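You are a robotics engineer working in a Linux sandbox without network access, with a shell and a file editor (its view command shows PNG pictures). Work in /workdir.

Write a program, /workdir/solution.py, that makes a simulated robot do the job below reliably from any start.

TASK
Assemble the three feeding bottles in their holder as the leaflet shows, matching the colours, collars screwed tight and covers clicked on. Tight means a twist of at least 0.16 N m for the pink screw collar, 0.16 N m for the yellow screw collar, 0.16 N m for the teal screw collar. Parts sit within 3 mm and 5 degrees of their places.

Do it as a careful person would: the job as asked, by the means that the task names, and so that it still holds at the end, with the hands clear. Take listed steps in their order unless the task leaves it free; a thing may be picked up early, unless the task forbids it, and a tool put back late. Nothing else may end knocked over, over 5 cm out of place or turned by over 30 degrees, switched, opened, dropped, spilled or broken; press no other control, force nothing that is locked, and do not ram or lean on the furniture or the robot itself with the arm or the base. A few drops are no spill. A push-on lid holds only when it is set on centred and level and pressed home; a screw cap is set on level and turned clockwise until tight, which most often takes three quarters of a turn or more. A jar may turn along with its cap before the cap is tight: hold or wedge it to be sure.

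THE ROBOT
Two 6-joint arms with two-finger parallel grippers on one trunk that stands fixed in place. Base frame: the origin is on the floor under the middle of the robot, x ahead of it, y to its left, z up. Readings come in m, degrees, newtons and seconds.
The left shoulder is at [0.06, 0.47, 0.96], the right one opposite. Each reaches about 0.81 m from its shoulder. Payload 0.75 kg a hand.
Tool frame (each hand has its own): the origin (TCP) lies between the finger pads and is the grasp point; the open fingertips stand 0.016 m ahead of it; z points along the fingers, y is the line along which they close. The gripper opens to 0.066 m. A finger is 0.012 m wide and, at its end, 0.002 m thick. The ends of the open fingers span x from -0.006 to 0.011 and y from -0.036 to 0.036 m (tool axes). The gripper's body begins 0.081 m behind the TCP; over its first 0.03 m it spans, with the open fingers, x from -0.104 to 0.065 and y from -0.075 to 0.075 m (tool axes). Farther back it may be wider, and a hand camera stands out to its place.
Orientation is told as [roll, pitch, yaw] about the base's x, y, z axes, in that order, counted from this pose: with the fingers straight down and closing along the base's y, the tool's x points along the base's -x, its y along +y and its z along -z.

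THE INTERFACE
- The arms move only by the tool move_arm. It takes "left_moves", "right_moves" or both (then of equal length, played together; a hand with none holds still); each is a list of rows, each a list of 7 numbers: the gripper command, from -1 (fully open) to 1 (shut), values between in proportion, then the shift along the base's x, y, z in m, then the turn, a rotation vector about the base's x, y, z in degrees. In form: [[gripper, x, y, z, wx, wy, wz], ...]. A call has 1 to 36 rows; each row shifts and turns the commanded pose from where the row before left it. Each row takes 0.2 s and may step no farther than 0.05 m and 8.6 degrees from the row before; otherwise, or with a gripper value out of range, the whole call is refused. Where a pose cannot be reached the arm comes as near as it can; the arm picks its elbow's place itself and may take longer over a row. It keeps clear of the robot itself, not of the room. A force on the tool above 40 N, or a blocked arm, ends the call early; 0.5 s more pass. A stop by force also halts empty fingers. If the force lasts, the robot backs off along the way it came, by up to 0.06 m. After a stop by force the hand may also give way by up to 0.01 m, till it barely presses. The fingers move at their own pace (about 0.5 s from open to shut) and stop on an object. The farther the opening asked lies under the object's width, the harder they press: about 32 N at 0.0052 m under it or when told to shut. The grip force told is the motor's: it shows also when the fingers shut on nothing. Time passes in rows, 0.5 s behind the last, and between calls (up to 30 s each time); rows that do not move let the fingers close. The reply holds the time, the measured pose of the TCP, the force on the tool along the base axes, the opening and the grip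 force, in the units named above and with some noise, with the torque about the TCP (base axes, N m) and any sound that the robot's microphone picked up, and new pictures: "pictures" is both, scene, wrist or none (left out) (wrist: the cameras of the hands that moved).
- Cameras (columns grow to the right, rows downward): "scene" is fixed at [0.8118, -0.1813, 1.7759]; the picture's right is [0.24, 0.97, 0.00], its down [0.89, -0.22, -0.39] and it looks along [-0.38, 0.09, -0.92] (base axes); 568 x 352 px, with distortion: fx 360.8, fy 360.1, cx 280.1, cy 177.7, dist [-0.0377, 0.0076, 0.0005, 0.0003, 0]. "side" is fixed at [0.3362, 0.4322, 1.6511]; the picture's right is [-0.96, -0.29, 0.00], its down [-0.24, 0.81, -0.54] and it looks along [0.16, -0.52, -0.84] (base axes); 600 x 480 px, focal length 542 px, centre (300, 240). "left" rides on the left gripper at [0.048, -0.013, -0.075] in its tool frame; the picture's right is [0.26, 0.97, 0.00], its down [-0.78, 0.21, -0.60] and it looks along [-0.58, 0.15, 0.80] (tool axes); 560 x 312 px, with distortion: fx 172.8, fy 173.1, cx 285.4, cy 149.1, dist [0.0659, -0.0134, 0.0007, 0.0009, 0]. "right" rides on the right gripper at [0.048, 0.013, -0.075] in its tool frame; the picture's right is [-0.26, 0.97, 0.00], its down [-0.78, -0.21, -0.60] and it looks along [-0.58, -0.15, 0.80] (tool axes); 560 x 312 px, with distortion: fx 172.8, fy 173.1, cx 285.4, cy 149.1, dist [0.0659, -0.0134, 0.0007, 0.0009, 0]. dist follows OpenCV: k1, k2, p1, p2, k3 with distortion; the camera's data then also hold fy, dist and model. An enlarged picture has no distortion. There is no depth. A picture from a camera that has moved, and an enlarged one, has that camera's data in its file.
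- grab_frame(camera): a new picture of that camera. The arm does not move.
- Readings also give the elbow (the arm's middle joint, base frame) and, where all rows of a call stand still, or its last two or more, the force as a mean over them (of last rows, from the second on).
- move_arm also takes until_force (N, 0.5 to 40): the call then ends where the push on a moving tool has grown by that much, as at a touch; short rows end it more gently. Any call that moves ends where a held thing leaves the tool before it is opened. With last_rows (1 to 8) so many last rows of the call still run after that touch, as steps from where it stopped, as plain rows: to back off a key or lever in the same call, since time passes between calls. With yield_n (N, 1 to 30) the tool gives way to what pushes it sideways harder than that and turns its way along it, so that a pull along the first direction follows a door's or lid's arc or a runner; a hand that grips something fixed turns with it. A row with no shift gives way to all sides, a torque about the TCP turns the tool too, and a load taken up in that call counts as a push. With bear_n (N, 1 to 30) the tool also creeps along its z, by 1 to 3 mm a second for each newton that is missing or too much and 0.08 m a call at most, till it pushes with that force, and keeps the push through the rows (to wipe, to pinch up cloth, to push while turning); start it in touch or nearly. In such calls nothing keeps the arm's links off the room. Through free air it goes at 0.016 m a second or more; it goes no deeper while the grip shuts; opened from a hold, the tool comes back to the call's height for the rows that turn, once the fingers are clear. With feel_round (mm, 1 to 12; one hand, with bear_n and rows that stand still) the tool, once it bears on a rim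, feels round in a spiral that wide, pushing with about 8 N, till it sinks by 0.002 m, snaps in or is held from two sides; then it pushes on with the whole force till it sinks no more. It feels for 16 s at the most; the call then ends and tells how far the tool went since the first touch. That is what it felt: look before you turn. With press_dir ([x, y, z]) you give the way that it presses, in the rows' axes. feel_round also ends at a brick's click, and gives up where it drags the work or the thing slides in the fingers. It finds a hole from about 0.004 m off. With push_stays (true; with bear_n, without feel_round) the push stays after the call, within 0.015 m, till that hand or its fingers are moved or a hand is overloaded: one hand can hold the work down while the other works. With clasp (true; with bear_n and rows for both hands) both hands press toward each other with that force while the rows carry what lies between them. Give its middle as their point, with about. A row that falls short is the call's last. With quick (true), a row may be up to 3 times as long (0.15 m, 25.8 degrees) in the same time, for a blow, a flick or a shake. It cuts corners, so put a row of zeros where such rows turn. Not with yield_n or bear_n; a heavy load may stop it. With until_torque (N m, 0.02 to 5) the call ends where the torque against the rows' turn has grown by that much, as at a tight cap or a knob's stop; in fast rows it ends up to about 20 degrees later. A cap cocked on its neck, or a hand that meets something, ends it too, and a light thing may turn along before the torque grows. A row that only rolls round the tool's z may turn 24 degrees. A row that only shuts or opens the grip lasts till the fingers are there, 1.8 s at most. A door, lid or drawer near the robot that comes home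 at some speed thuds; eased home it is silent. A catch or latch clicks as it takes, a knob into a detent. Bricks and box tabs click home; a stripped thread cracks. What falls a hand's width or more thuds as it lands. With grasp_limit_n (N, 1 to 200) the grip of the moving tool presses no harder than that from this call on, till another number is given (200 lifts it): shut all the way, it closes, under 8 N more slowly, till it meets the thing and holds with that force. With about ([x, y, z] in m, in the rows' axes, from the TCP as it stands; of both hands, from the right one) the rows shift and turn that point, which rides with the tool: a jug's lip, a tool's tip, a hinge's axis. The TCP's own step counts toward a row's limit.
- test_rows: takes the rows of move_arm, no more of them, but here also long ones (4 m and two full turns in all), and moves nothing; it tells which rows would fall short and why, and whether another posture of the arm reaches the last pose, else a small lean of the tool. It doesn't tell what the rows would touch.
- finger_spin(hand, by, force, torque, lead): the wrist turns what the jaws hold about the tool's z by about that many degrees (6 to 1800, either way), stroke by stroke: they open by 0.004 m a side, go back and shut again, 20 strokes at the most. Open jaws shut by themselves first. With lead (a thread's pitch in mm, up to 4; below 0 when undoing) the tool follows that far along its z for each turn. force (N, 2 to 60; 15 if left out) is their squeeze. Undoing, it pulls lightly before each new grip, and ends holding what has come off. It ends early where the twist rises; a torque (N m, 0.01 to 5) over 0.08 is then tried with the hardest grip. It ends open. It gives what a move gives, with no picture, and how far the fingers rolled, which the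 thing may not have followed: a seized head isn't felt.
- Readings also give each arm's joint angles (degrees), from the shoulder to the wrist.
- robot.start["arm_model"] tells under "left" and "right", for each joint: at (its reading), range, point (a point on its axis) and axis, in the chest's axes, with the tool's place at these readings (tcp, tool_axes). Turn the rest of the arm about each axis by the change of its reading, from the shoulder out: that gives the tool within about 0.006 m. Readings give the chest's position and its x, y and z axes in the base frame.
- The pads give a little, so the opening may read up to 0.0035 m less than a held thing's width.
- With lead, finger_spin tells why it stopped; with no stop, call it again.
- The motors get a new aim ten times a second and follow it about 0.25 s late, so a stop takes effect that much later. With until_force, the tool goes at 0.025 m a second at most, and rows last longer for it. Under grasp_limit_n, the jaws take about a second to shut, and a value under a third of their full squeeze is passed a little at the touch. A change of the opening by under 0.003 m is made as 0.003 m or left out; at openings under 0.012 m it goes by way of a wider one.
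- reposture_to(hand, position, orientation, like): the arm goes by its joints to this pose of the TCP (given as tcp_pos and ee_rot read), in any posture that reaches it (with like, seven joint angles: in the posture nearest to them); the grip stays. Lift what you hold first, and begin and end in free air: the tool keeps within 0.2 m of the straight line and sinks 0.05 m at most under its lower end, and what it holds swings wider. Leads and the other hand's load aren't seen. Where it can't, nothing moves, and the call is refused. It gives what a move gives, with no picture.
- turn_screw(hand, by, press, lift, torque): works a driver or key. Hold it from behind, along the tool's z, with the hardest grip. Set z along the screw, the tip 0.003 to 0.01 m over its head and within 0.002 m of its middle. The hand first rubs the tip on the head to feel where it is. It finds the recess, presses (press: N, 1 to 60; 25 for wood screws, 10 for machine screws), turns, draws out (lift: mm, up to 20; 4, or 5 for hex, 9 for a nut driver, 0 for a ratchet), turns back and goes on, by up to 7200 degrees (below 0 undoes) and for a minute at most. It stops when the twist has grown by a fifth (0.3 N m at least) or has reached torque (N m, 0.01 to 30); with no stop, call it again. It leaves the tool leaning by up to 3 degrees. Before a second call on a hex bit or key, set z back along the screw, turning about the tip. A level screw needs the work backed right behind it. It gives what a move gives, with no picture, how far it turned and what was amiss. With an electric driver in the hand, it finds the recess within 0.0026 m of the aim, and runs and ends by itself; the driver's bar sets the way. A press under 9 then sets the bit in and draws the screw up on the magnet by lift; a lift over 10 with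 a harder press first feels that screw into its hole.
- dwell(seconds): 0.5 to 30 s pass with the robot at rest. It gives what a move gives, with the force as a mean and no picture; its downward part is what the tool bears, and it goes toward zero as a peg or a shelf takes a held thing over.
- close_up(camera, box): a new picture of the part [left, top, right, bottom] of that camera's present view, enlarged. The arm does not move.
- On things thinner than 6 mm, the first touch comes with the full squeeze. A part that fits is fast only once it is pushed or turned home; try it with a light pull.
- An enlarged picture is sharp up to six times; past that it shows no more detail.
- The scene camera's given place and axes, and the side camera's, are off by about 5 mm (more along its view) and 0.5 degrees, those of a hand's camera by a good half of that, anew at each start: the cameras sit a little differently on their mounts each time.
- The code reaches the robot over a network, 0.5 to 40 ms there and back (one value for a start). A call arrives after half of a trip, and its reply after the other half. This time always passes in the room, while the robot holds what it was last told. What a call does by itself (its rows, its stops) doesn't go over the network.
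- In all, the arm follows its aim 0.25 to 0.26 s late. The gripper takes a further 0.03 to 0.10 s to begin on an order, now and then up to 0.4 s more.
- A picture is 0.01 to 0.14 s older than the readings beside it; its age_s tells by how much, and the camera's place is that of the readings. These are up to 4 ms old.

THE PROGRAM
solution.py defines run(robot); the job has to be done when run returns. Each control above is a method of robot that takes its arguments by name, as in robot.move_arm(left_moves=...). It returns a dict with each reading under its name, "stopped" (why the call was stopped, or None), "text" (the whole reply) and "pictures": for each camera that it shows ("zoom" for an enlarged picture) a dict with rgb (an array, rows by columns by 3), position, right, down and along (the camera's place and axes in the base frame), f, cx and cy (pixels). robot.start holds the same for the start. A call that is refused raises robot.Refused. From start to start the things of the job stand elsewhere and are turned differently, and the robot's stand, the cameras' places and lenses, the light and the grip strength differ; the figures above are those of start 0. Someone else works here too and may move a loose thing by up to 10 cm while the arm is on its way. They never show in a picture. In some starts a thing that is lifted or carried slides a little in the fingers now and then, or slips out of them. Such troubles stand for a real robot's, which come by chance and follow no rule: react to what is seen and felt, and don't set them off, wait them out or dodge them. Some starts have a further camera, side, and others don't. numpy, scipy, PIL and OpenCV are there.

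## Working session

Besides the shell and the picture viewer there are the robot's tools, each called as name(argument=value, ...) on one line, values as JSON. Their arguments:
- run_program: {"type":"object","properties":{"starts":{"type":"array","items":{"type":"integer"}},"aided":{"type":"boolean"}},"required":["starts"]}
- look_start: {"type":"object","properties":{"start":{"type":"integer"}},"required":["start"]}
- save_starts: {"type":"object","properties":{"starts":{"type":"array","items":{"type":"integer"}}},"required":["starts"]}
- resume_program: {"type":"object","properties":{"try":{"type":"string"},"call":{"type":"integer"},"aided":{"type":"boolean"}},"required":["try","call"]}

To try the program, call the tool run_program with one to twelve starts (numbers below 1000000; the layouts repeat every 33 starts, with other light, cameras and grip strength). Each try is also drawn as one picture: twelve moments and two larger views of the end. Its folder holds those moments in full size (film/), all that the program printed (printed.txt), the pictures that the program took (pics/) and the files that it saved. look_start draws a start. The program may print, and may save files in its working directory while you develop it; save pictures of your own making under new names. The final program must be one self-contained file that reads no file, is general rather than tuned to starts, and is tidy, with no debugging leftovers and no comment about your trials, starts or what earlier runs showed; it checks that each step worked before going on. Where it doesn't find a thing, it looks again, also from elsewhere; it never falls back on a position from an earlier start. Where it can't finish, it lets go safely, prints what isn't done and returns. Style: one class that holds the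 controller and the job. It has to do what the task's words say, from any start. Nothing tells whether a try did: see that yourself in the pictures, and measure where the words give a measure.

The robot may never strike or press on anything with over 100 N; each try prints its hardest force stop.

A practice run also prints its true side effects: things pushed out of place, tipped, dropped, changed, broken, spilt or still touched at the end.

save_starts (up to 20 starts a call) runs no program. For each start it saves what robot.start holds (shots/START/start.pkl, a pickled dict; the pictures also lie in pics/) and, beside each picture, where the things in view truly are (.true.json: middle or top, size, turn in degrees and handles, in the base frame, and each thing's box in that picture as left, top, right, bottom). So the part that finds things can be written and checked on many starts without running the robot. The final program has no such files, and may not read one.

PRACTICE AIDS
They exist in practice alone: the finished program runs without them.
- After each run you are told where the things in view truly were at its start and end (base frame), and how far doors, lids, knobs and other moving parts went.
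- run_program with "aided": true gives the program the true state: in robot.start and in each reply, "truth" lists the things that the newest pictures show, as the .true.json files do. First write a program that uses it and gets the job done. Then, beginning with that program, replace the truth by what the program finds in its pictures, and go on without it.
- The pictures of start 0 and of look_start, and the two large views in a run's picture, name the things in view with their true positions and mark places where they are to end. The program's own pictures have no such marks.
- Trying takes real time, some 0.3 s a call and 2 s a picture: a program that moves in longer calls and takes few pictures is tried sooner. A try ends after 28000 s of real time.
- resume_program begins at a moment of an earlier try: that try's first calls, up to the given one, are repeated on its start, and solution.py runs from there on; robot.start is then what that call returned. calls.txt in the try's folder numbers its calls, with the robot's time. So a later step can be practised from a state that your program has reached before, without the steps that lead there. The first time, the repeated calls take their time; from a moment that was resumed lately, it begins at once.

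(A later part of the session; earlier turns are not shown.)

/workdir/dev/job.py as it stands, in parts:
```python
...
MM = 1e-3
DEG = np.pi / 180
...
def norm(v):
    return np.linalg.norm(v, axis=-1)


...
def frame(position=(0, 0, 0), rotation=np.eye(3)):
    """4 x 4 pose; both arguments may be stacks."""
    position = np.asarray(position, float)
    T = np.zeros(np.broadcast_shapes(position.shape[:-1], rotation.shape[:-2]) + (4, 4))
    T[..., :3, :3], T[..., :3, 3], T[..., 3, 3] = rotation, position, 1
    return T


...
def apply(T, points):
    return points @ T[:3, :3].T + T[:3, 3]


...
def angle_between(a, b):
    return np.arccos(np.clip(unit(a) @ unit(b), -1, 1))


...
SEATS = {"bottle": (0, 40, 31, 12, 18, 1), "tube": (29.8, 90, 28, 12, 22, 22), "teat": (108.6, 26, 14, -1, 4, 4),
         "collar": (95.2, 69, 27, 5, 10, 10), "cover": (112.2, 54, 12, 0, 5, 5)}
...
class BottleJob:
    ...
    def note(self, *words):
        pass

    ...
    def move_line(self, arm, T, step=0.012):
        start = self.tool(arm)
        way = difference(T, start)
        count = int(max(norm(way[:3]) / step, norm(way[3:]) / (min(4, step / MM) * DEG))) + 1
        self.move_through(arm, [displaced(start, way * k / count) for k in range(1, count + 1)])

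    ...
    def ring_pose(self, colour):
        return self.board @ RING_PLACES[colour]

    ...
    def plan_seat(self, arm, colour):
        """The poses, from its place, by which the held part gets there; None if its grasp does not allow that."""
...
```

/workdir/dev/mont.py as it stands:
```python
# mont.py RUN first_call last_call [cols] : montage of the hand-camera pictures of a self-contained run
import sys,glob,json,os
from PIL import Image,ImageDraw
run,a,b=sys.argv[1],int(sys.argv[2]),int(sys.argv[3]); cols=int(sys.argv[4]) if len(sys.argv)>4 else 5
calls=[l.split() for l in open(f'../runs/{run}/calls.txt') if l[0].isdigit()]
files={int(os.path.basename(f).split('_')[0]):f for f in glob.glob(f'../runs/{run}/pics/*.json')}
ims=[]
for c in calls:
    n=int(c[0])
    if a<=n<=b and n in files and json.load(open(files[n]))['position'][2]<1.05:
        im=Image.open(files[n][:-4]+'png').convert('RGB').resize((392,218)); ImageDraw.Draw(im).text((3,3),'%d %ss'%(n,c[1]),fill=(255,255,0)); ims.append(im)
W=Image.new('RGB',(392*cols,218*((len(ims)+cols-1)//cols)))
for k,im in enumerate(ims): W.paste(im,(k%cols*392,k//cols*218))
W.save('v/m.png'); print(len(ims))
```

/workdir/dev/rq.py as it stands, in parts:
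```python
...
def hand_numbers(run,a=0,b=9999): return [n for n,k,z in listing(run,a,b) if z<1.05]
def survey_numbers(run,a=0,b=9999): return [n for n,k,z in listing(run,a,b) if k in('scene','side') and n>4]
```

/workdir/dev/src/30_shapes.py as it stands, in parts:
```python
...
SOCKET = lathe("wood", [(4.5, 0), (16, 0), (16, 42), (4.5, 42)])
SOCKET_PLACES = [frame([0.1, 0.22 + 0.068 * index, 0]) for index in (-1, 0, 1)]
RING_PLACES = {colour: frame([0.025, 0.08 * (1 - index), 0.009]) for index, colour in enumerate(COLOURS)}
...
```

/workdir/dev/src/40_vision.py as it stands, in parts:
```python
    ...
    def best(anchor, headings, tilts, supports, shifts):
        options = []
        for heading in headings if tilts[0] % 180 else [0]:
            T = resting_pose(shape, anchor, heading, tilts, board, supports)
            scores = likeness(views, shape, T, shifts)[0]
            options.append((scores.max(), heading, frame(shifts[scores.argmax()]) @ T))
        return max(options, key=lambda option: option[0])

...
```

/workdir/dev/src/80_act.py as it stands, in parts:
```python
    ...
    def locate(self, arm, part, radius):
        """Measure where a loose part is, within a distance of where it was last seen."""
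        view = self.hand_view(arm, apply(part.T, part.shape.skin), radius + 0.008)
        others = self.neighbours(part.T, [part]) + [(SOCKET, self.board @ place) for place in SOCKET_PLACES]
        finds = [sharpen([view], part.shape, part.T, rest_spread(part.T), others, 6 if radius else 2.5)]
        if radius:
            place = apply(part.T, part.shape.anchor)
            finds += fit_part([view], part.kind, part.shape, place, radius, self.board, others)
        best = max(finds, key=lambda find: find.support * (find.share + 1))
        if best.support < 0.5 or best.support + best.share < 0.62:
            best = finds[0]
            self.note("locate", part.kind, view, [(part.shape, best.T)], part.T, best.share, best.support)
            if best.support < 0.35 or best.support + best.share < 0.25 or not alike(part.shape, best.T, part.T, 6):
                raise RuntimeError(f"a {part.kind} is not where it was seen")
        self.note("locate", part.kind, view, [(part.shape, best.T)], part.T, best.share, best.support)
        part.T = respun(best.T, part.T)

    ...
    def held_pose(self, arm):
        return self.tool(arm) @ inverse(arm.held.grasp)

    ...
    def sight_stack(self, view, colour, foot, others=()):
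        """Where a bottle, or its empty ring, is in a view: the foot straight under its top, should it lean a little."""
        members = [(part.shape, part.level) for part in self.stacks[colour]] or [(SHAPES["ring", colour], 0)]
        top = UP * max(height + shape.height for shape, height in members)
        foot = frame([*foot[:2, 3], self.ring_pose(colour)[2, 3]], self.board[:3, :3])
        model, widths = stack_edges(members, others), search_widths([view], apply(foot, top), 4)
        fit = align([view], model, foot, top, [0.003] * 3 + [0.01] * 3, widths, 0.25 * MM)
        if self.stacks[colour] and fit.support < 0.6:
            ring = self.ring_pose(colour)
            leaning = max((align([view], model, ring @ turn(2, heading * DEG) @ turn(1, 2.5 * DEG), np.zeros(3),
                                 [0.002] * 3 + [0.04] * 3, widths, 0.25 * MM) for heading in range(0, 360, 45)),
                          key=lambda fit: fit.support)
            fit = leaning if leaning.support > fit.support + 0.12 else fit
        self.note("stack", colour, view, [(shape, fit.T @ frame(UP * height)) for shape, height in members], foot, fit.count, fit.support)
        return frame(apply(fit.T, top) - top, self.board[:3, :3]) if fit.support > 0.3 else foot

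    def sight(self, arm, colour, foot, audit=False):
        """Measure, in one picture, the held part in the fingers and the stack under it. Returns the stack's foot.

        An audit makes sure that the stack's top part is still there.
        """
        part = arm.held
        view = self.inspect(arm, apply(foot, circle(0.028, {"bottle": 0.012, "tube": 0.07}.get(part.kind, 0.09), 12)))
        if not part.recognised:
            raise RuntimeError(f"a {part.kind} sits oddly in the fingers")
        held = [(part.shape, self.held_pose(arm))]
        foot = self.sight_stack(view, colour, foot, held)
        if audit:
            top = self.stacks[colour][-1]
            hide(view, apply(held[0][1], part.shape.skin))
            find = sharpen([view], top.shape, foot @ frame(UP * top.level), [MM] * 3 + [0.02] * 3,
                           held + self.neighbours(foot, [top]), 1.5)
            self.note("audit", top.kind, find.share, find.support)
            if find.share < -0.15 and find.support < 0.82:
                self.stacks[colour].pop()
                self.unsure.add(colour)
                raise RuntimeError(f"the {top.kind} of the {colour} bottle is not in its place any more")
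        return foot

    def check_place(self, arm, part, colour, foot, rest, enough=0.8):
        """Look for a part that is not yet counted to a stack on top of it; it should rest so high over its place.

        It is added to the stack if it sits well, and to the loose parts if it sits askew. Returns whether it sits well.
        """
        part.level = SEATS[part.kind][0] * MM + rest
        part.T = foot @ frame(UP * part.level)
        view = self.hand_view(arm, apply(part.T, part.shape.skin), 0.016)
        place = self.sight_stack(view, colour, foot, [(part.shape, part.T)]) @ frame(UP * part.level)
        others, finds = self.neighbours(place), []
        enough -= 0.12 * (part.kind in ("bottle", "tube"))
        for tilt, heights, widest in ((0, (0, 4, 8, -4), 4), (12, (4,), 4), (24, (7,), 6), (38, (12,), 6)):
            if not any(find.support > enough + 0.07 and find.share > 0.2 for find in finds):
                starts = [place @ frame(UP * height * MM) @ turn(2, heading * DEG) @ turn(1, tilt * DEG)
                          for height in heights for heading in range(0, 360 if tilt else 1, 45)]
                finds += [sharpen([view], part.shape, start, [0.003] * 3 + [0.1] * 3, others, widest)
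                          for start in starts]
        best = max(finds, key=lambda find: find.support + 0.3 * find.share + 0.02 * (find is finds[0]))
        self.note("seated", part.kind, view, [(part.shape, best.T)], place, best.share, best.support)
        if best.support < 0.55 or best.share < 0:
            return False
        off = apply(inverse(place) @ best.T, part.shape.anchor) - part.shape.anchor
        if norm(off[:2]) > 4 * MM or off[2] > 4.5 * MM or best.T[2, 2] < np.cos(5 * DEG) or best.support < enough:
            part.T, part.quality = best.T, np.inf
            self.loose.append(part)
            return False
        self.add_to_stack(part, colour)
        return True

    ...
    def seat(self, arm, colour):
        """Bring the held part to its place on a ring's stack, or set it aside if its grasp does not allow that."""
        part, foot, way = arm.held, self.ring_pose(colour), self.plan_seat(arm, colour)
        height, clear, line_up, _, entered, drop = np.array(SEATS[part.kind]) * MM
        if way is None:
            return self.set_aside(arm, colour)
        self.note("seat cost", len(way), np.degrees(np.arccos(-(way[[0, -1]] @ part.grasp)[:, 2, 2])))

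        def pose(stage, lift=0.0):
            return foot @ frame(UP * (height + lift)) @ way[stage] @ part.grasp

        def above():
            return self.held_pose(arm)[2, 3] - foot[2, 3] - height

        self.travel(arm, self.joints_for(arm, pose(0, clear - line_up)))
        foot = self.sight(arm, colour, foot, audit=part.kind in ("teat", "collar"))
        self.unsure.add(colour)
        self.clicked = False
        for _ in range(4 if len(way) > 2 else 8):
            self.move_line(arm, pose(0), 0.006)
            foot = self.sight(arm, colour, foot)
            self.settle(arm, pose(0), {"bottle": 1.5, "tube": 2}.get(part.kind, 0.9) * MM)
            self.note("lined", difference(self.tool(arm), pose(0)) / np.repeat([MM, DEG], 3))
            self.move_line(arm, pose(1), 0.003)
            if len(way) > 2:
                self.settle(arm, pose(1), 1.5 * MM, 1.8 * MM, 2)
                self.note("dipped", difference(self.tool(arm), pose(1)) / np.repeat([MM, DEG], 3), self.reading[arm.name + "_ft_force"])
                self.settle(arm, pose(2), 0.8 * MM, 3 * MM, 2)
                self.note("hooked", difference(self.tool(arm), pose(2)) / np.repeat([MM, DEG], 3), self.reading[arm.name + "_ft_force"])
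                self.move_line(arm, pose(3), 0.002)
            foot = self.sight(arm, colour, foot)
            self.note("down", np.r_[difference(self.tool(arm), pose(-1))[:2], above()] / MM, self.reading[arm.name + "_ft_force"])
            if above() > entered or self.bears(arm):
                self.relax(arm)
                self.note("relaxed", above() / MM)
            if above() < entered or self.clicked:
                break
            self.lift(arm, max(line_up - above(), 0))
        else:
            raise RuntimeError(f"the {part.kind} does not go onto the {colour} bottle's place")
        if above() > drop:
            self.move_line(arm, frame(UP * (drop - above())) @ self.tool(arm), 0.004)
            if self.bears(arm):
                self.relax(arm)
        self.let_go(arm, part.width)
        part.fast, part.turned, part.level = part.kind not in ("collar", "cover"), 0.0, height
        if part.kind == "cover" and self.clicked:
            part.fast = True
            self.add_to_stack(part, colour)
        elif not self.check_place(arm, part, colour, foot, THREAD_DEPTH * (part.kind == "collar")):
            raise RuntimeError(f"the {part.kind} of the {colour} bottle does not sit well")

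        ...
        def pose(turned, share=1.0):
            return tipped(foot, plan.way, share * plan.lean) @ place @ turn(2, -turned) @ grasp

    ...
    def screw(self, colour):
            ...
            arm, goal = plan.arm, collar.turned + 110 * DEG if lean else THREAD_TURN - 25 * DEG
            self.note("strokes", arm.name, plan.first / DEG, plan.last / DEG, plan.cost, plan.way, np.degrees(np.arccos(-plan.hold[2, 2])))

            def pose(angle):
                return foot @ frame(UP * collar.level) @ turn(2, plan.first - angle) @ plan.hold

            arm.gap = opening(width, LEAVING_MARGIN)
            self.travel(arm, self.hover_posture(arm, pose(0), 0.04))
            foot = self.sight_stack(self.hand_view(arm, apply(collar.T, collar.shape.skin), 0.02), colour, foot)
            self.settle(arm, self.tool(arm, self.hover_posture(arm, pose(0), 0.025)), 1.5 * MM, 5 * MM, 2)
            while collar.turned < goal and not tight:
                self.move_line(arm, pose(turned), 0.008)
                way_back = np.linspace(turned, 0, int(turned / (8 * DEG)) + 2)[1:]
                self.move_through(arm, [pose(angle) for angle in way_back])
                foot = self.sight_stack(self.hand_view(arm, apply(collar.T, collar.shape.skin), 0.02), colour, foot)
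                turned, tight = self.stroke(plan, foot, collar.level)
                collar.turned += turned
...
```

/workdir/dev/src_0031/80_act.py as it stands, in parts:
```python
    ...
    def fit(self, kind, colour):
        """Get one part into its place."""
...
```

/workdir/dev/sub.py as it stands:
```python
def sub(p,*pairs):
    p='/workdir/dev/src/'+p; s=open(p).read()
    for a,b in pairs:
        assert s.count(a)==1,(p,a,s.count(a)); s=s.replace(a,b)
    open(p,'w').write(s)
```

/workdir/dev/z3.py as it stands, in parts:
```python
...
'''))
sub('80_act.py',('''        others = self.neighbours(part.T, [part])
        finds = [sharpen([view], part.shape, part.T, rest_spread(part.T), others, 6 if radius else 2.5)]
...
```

```bash
cd /workdir/dev; python - <<'E'
from sub import sub
sub('30_shapes.py',('0.22 + 0.068 * index','0.22 + 0.07 * index'))
sub('80_act.py',
('''            self.note("locate", part.kind, view, [(part.shape, best.T)], part.T, best.share, best.support)
            if best.support < 0.35''','''            self.note("doubtful", best.share, best.support)
            if best.support < 0.35'''),
('''        """Measure where a loose part is, within a distance of where it was last seen."""''',
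 '''        """Measure where a loose part is, within a distance of where it was last seen.

        A faint match will do only if it shows the part where it is expected.
        """'''),
('''        """Where a bottle, or its empty ring, is in a view: the foot straight under its top, should it lean a little."""''',
 '''        """Where a bottle, or its empty ring, is in a view, and how well it matches there.

        The foot returned lies straight under the bottle's top, should it lean a little.
        """'''),
('''        return frame(apply(fit.T, top) - top, self.board[:3, :3]) if fit.support > 0.3 else foot
''','''        return frame(apply(fit.T, top) - top, self.board[:3, :3]) if fit.support > 0.3 else foot, fit.support
'''),
('''        """Measure, in one picture, the held part in the fingers and the stack under it. Returns the stack's foot.

        An audit makes sure that the stack's top part is still there.''','''        """Measure, in one picture, the held part in the fingers and the stack under it, as sight_stack does.

        An audit makes sure that the stack's top part is still there.'''),
('''        foot = self.sight_stack(view, colour, foot, held)
''','''        foot, match = self.sight_stack(view, colour, foot, held)
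'''),
('''is not in its place any more")
        return foot
''','''is not in its place any more")
        return foot, match
'''),
('''self.sight_stack(view, colour, foot, [(part.shape, part.T)]) @ frame''','''self.sight_stack(view, colour, foot, [(part.shape, part.T)])[0] @ frame'''),
('''        foot = self.sight(arm, colour, foot, audit=part.kind in ("teat", "collar"))
''','''        foot, _ = self.sight(arm, colour, foot, audit=part.kind in ("teat", "collar"))
'''),
('''            self.move_line(arm, pose(0), 0.006)
            foot = self.sight(arm, colour, foot)
''','''            self.move_line(arm, pose(0), 0.006)
            foot, match_above = self.sight(arm, colour, foot)
            if angle_between(part.grasp[2, :3], planned[2, :3]) > 15 * DEG:
                raise RuntimeError(f"the {part.kind} has swung round in the fingers")
'''),
('''            foot = self.sight(arm, colour, foot)
            self.note("down"''','''            foot, match = self.sight(arm, colour, foot)
            self.note("down"'''),
('''            if above() < entered or self.clicked:
                break
''','''            aside = norm((self.held_pose(arm) - foot)[:2, 3])
            self.note("aside by", aside / MM, match_above, match)
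            if self.clicked or above() < entered and aside < astray and match > min(0.6 * match_above, 0.42):
                break
'''),
('''        part, foot, way = arm.held, self.ring_pose(colour), self.plan_seat(arm, colour)
        height, clear, line_up, _, entered, drop = np.array(SEATS[part.kind]) * MM
''','''        part, foot, way = arm.held, self.ring_pose(colour), self.plan_seat(arm, colour)
        height, clear, line_up, _, entered, drop = np.array(SEATS[part.kind]) * MM
        planned, astray = part.grasp, (10 if part.kind == "tube" else 5) * MM
'''),
('''raise RuntimeError(f"the {part.kind} of the {colour} bottle does not sit well")''','''raise RuntimeError(f"the {part.kind} in the {colour} place does not sit well")'''),
('''raise RuntimeError(f"the {part.kind} does not go onto the {colour} bottle's place")''','''raise RuntimeError(f"the {part.kind} does not go into the {colour} place")'''),
)
s=open('src/80_act.py').read()
import re
print(s.count('foot = self.sight_stack(self.hand_view'))
s=s.replace('foot = self.sight_stack(self.hand_view','foot, _ = self.sight_stack(self.hand_view')
open('src/80_act.py','w').write(s)
E
grep -n "sight_stack\|self.sight(" src/*.py | cut -c1-170; python build.py; python final.py
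```

```text
3
src/80_act.py:60:    def sight_stack(self, view, colour, foot, others=()):
src/80_act.py:80:        """Measure, in one picture, the held part in the fingers and the stack under it, as sight_stack does.
src/80_act.py:89:        foot, match = self.sight_stack(view, colour, foot, held)
src/80_act.py:110:        place = self.sight_stack(view, colour, foot, [(part.shape, part.T)])[0] @ frame(UP * part.level)
src/80_act.py:262:        foot, _ = self.sight(arm, colour, foot, audit=part.kind in ("teat", "collar"))
src/80_act.py:267:            foot, match_above = self.sight(arm, colour, foot)
src/80_act.py:279:            foot, match = self.sight(arm, colour, foot)
src/80_act.py:356:            foot, _ = self.sight_stack(self.hand_view(arm, apply(collar.T, collar.shape.skin), 0.02), colour, foot)
src/80_act.py:362:                foot, _ = self.sight_stack(self.hand_view(arm, apply(collar.T, collar.shape.skin), 0.02), colour, foot)
src/80_act.py:404:        foot, _ = self.sight_stack(self.hand_view(arm, apply(cover.T, cover.shape.skin), 0.02), colour, foot)
unused: []
long lines: [] total 2192
```

```bash
cd /workdir/dev; for s in 990 991 992 993 994 999 1000 1001 1002 1003; do echo $s: $(cat ../runs/031_start$s/printed.txt | tr '\n' ';'); done; ls ../runs/031_start1000/film; python - <<'E'
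import cv2,glob,numpy as np
ims=[]
for s in (1000,1002):
    for f in sorted(glob.glob(f'../runs/031_start{s}/film/*'))[-2:]:
        i=cv2.imread(f); print(f,i.shape); ims.append(cv2.resize(i,(900,int(900*i.shape[0]/i.shape[1]))))
h=max(i.shape[0] for i in ims); ims=[np.pad(i,((0,h-i.shape[0]),(0,0),(0,0))) for i in ims]
cv2.imwrite('v/m.png',np.vstack([np.hstack(ims[:2]),np.hstack(ims[2:])]))
E
```

```text
990: All three bottles are assembled.;
991: All three bottles are assembled.;
992: All three bottles are assembled.;
993: Trying again: a tube is not where it was seen;All three bottles are assembled.;
994: Trying again: the cover of the pink bottle does not sit well;Trying again: the cover of the pink bottle does not sit well;All three bottles are assembled.;
999: Trying again: the bottle of the pink bottle does not sit well;All three bottles are assembled.;
1000: Trying again: a teat is not where it was seen;All three bottles are assembled.;
1001: All three bottles are assembled.;
1002: All three bottles are assembled.;
1003: Trying again: the bottle of the yellow bottle does not sit well;Trying again: the bottle of the pink bottle does not sit well;Trying again: a bottle is not where it was seen;All three bottles are assembled.;
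00_0s.png
01_35s.png
02_105s.png
03_149s.png
04_229s.png
05_317s.png
06_454s.png
07_604s.png
08_749s.png
09_875s.png
10_1030s.png
11_1169s.png
../runs/031_start1000/film/10_1030s.png (400, 640, 3)
../runs/031_start1000/film/11_1169s.png (400, 640, 3)
../runs/031_start1002/film/10_1008s.png (400, 640, 3)
../runs/031_start1002/film/11_1149s.png (400, 640, 3)
```

View /workdir/dev/v/m.png

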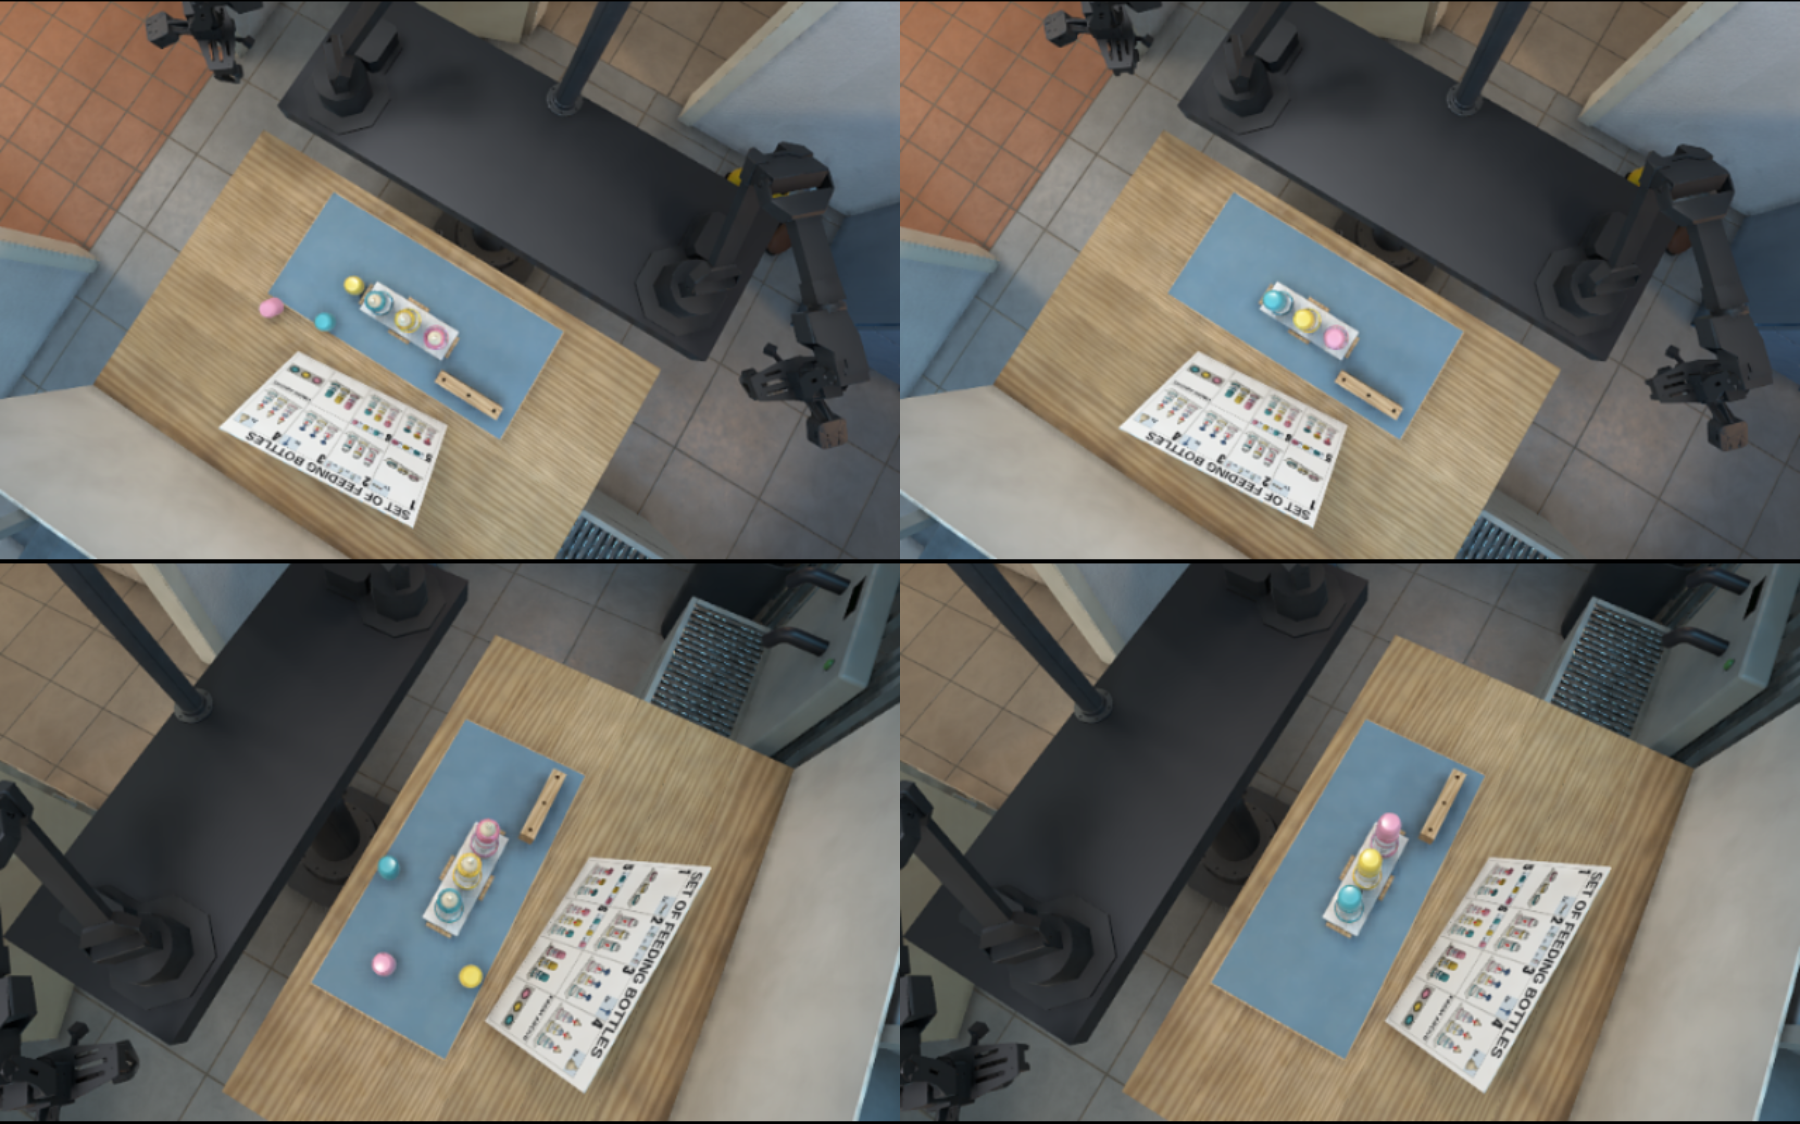

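```bash
cd /workdir/dev; python -c "
from rq import *
print(hand_numbers('031_start1003',20,260), survey_numbers('031_start1003',5,300))"; python mont.py 031_start1003 40 190
```

```text
[20, 23, 30, 32, 35, 37, 39, 42, 65, 67, 74, 77, 79, 85, 89, 115, 119, 121, 126, 129, 131, 134, 138, 163, 165, 167, 174, 177, 187, 211, 213, 218, 220, 222, 224, 229, 253, 255, 260] [5, 47, 97, 145, 193, 235]
22
```

View /workdir/dev/v/m.png

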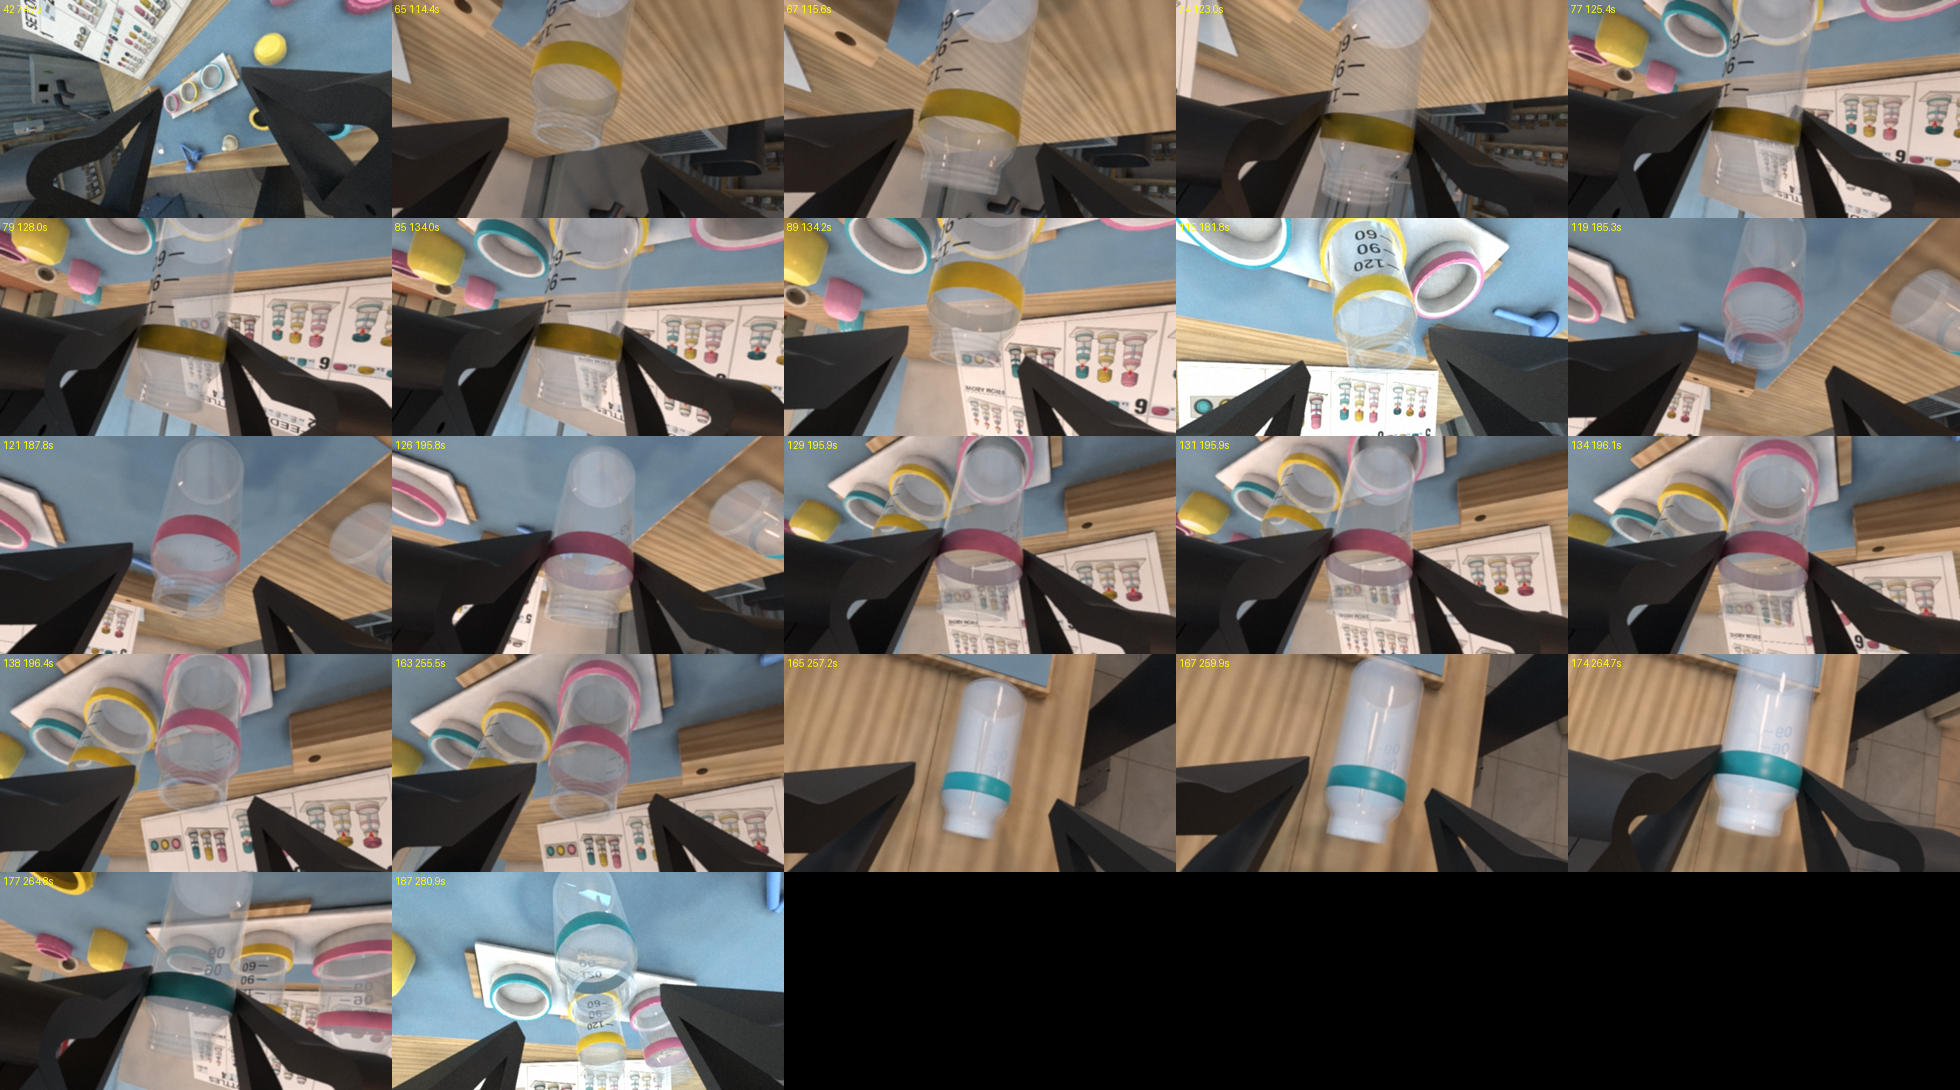

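```bash
cd /workdir/dev; python -c "
from rq import *
S=survey_numbers('031_start994',5,3000); print(S); print(hand_numbers('031_start994',S[-4],3000))"
```

```text
[5, 47, 164, 360, 460, 915, 955, 1021]
[474, 476, 481, 483, 485, 491, 496, 499, 502, 505, 509, 517, 527, 537, 547, 557, 566, 575, 586, 596, 607, 611, 631, 634, 636, 641, 643, 645, 650, 654, 659, 663, 666, 670, 673, 676, 678, 682, 692, 702, 712, 722, 730, 740, 749, 759, 770, 775, 794, 796, 798, 803, 805, 807, 810, 813, 815, 820, 831, 840, 849, 859, 870, 881, 885, 909, 929, 931, 936, 938, 940, 948, 951, 969, 971, 973, 978, 980, 982, 992, 996, 1003, 1007, 1014, 1017, 1035, 1037, 1039, 1044, 1046, 1048, 1054, 1057, 1061, 1072, 1074, 1079, 1081, 1084, 1093, 1096, 1100, 1107, 1109, 1114, 1116, 1118, 1122, 1125, 1129]
```

```bash
cd /workdir/dev; python mont.py 031_start994 925 1062
```

```text
28
```

View /workdir/dev/v/m.png

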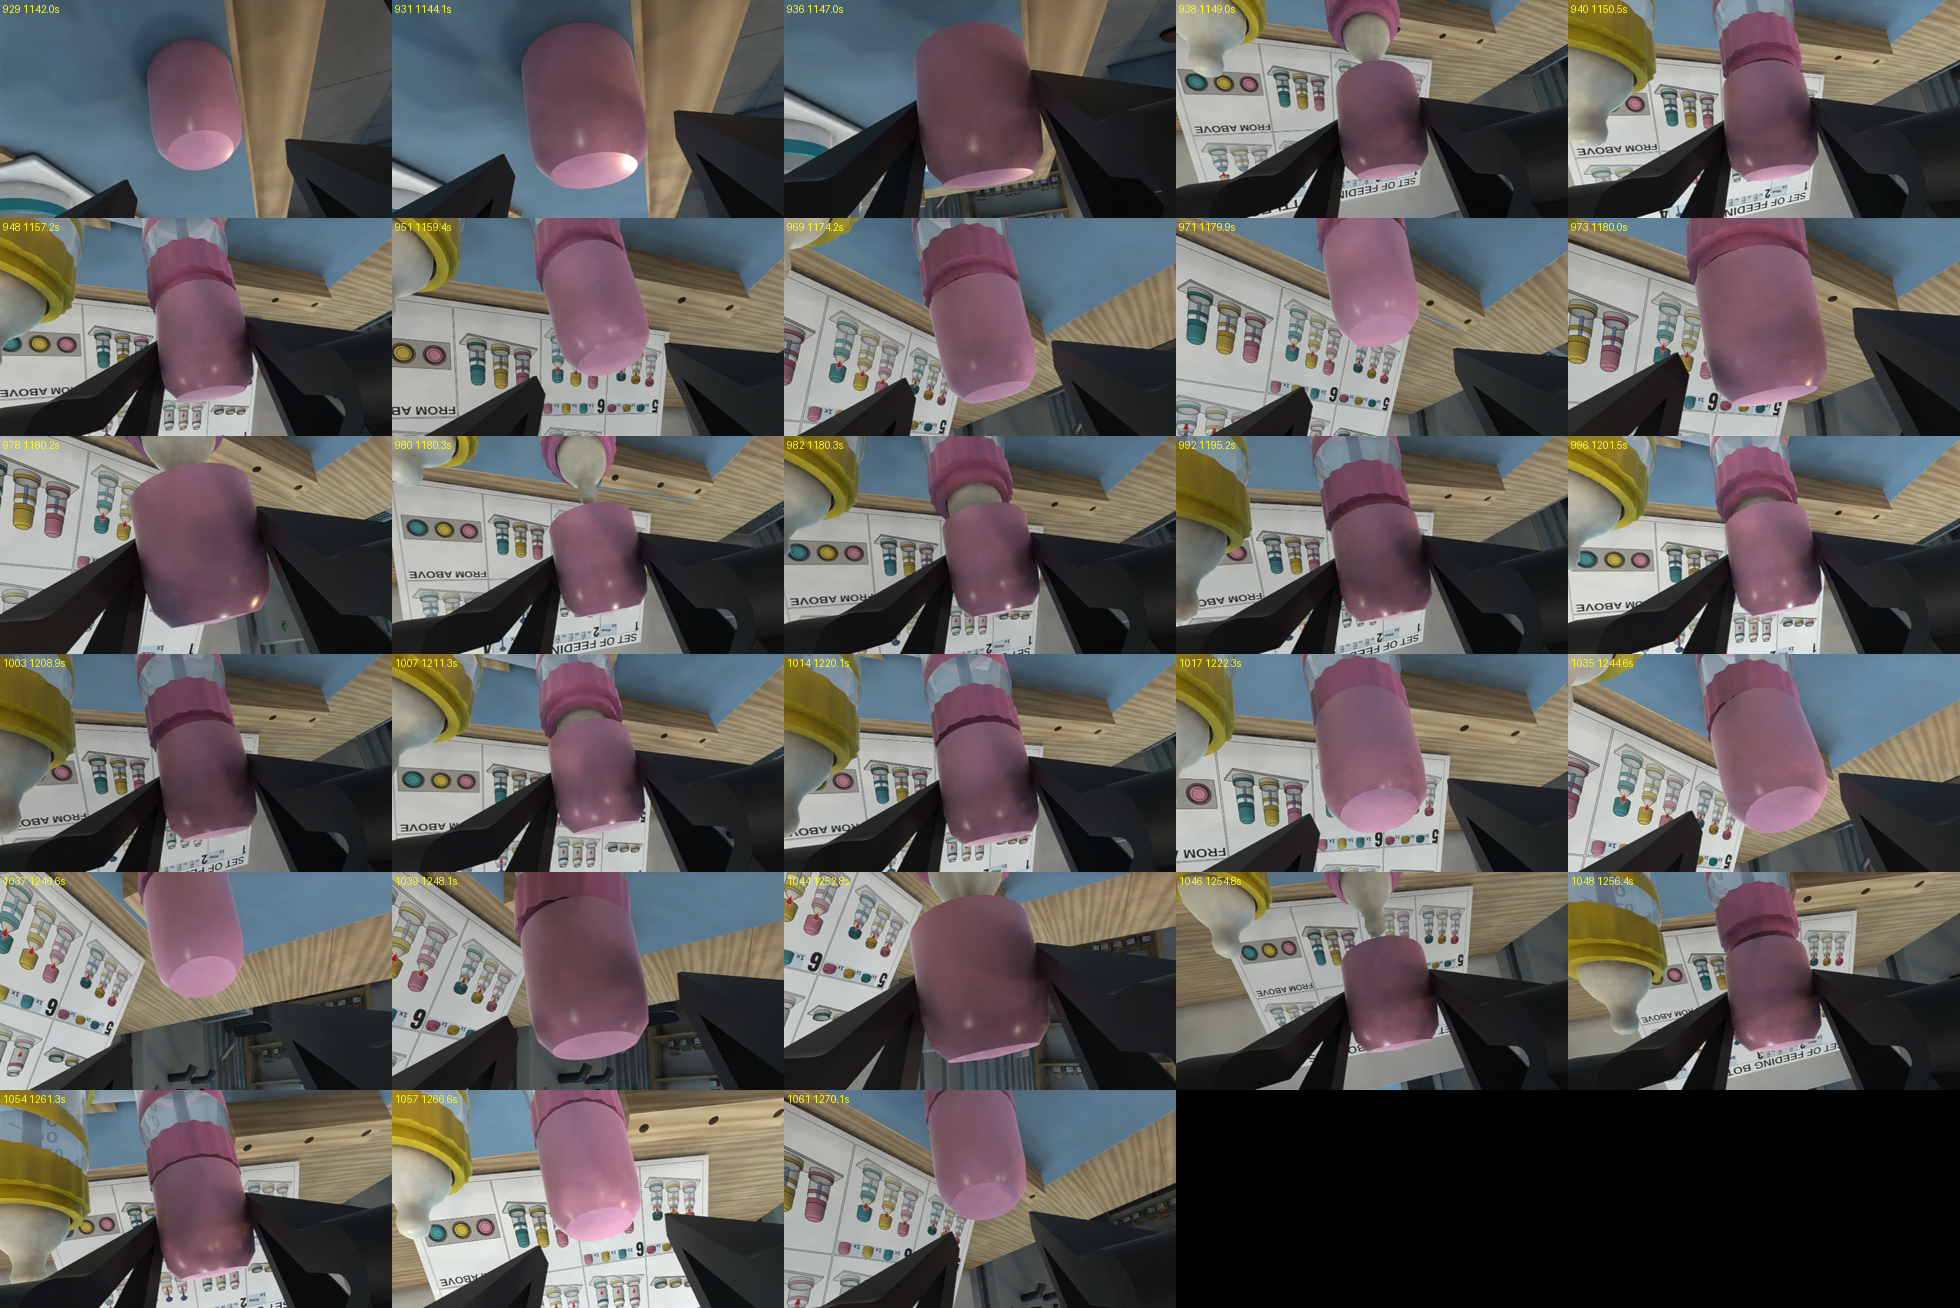

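```bash
cd /workdir; diff dev/solution_031.py solution.py; python -c "import solution; print(solution.SOCKET.radius, solution.alike)"; rm -rf __pycache__; cp solution.py dev/solution_032.py
```

```text
291a292,294
> # What hides the stem of a tube that stands in one of the rack's holes, and where those are.
> SOCKET = lathe("wood", [(4.5, 0), (16, 0), (16, 42), (4.5, 42)])
> SOCKET_PLACES = [frame([0.1, 0.22 + 0.07 * index, 0]) for index in (-1, 0, 1)]
703a707,712
> def alike(shape, A, B, limit):
>     """Whether two poses of a part differ by less than so many mm, and its axis by little more in degrees."""
>     return (norm(apply(A, shape.anchor) - apply(B, shape.anchor)) < limit * MM
>             and angle_between(A[:3, 2], B[:3, 2]) < 1.25 * limit * DEG)
> 
> 
1671c1680,1683
<         """Measure where a loose part is, within a distance of where it was last seen."""
---
>         """Measure where a loose part is, within a distance of where it was last seen.
> 
>         A faint match will do only if it shows the part where it is expected.
>         """
1673c1685
<         others = self.neighbours(part.T, [part])
---
>         others = self.neighbours(part.T, [part]) + [(SOCKET, self.board @ place) for place in SOCKET_PLACES]
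1680c1692,1694
<             raise RuntimeError(f"a {part.kind} is not where it was seen")
---
>             best = finds[0]
>             if best.support < 0.35 or best.support + best.share < 0.25 or not alike(part.shape, best.T, part.T, 6):
>                 raise RuntimeError(f"a {part.kind} is not where it was seen")
1715c1729,1732
<         """Where a bottle, or its empty ring, is in a view: the foot straight under its top, should it lean a little."""
---
>         """Where a bottle, or its empty ring, is in a view, and how well it matches there.
> 
>         The foot returned lies straight under the bottle's top, should it lean a little.
>         """
1727c1744
<         return frame(apply(fit.T, top) - top, self.board[:3, :3]) if fit.support > 0.3 else foot
---
>         return frame(apply(fit.T, top) - top, self.board[:3, :3]) if fit.support > 0.3 else foot, fit.support
1730c1747
<         """Measure, in one picture, the held part in the fingers and the stack under it. Returns the stack's foot.
---
>         """Measure, in one picture, the held part in the fingers and the stack under it, as sight_stack does.
1739c1756
<         foot = self.sight_stack(view, colour, foot, held)
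---
>         foot, match = self.sight_stack(view, colour, foot, held)
1749c1766
<         return foot
---
>         return foot, match
1759c1776
<         place = self.sight_stack(view, colour, foot, [(part.shape, part.T)]) @ frame(UP * part.level)
---
>         place = self.sight_stack(view, colour, foot, [(part.shape, part.T)])[0] @ frame(UP * part.level)
1800,1801c1817
<             change = difference(part.T @ frame(part.shape.anchor), expected @ frame(part.shape.anchor))
<             if norm(change[:3]) < attempt * 4 * MM and norm(change[3:]) < attempt * 5 * DEG:
---
>             if alike(part.shape, part.T, expected, attempt * 4):
1892a1909
>         planned, astray = part.grasp, (10 if part.kind == "tube" else 5) * MM
1903c1920
<         foot = self.sight(arm, colour, foot, audit=part.kind in ("teat", "collar"))
---
>         foot, _ = self.sight(arm, colour, foot, audit=part.kind in ("teat", "collar"))
1908c1925,1927
<             foot = self.sight(arm, colour, foot)
---
>             foot, match_above = self.sight(arm, colour, foot)
>             if angle_between(part.grasp[2, :3], planned[2, :3]) > 15 * DEG:
>                 raise RuntimeError(f"the {part.kind} has swung round in the fingers")
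1915c1934
<             foot = self.sight(arm, colour, foot)
---
>             foot, match = self.sight(arm, colour, foot)
1918c1937,1938
<             if above() < entered or self.clicked:
---
>             aside = norm((self.held_pose(arm) - foot)[:2, 3])
>             if self.clicked or above() < entered and aside < astray and match > min(0.6 * match_above, 0.42):
1922c1942
<             raise RuntimeError(f"the {part.kind} does not go onto the {colour} bottle's place")
---
>             raise RuntimeError(f"the {part.kind} does not go into the {colour} place")
1933c1953
<             raise RuntimeError(f"the {part.kind} of the {colour} bottle does not sit well")
---
>             raise RuntimeError(f"the {part.kind} in the {colour} place does not sit well")
1982c2002
<             foot = self.sight_stack(self.hand_view(arm, apply(collar.T, collar.shape.skin), 0.02), colour, foot)
---
>             foot, _ = self.sight_stack(self.hand_view(arm, apply(collar.T, collar.shape.skin), 0.02), colour, foot)
1988c2008
<                 foot = self.sight_stack(self.hand_view(arm, apply(collar.T, collar.shape.skin), 0.02), colour, foot)
---
>                 foot, _ = self.sight_stack(self.hand_view(arm, apply(collar.T, collar.shape.skin), 0.02), colour, foot)
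2030c2050
<         foot = self.sight_stack(self.hand_view(arm, apply(cover.T, cover.shape.skin), 0.02), colour, foot)
---
>         foot, _ = self.sight_stack(self.hand_view(arm, apply(cover.T, cover.shape.skin), 0.02), colour, foot)
0.016 <function alike at 0x7fcce1a62340>
```

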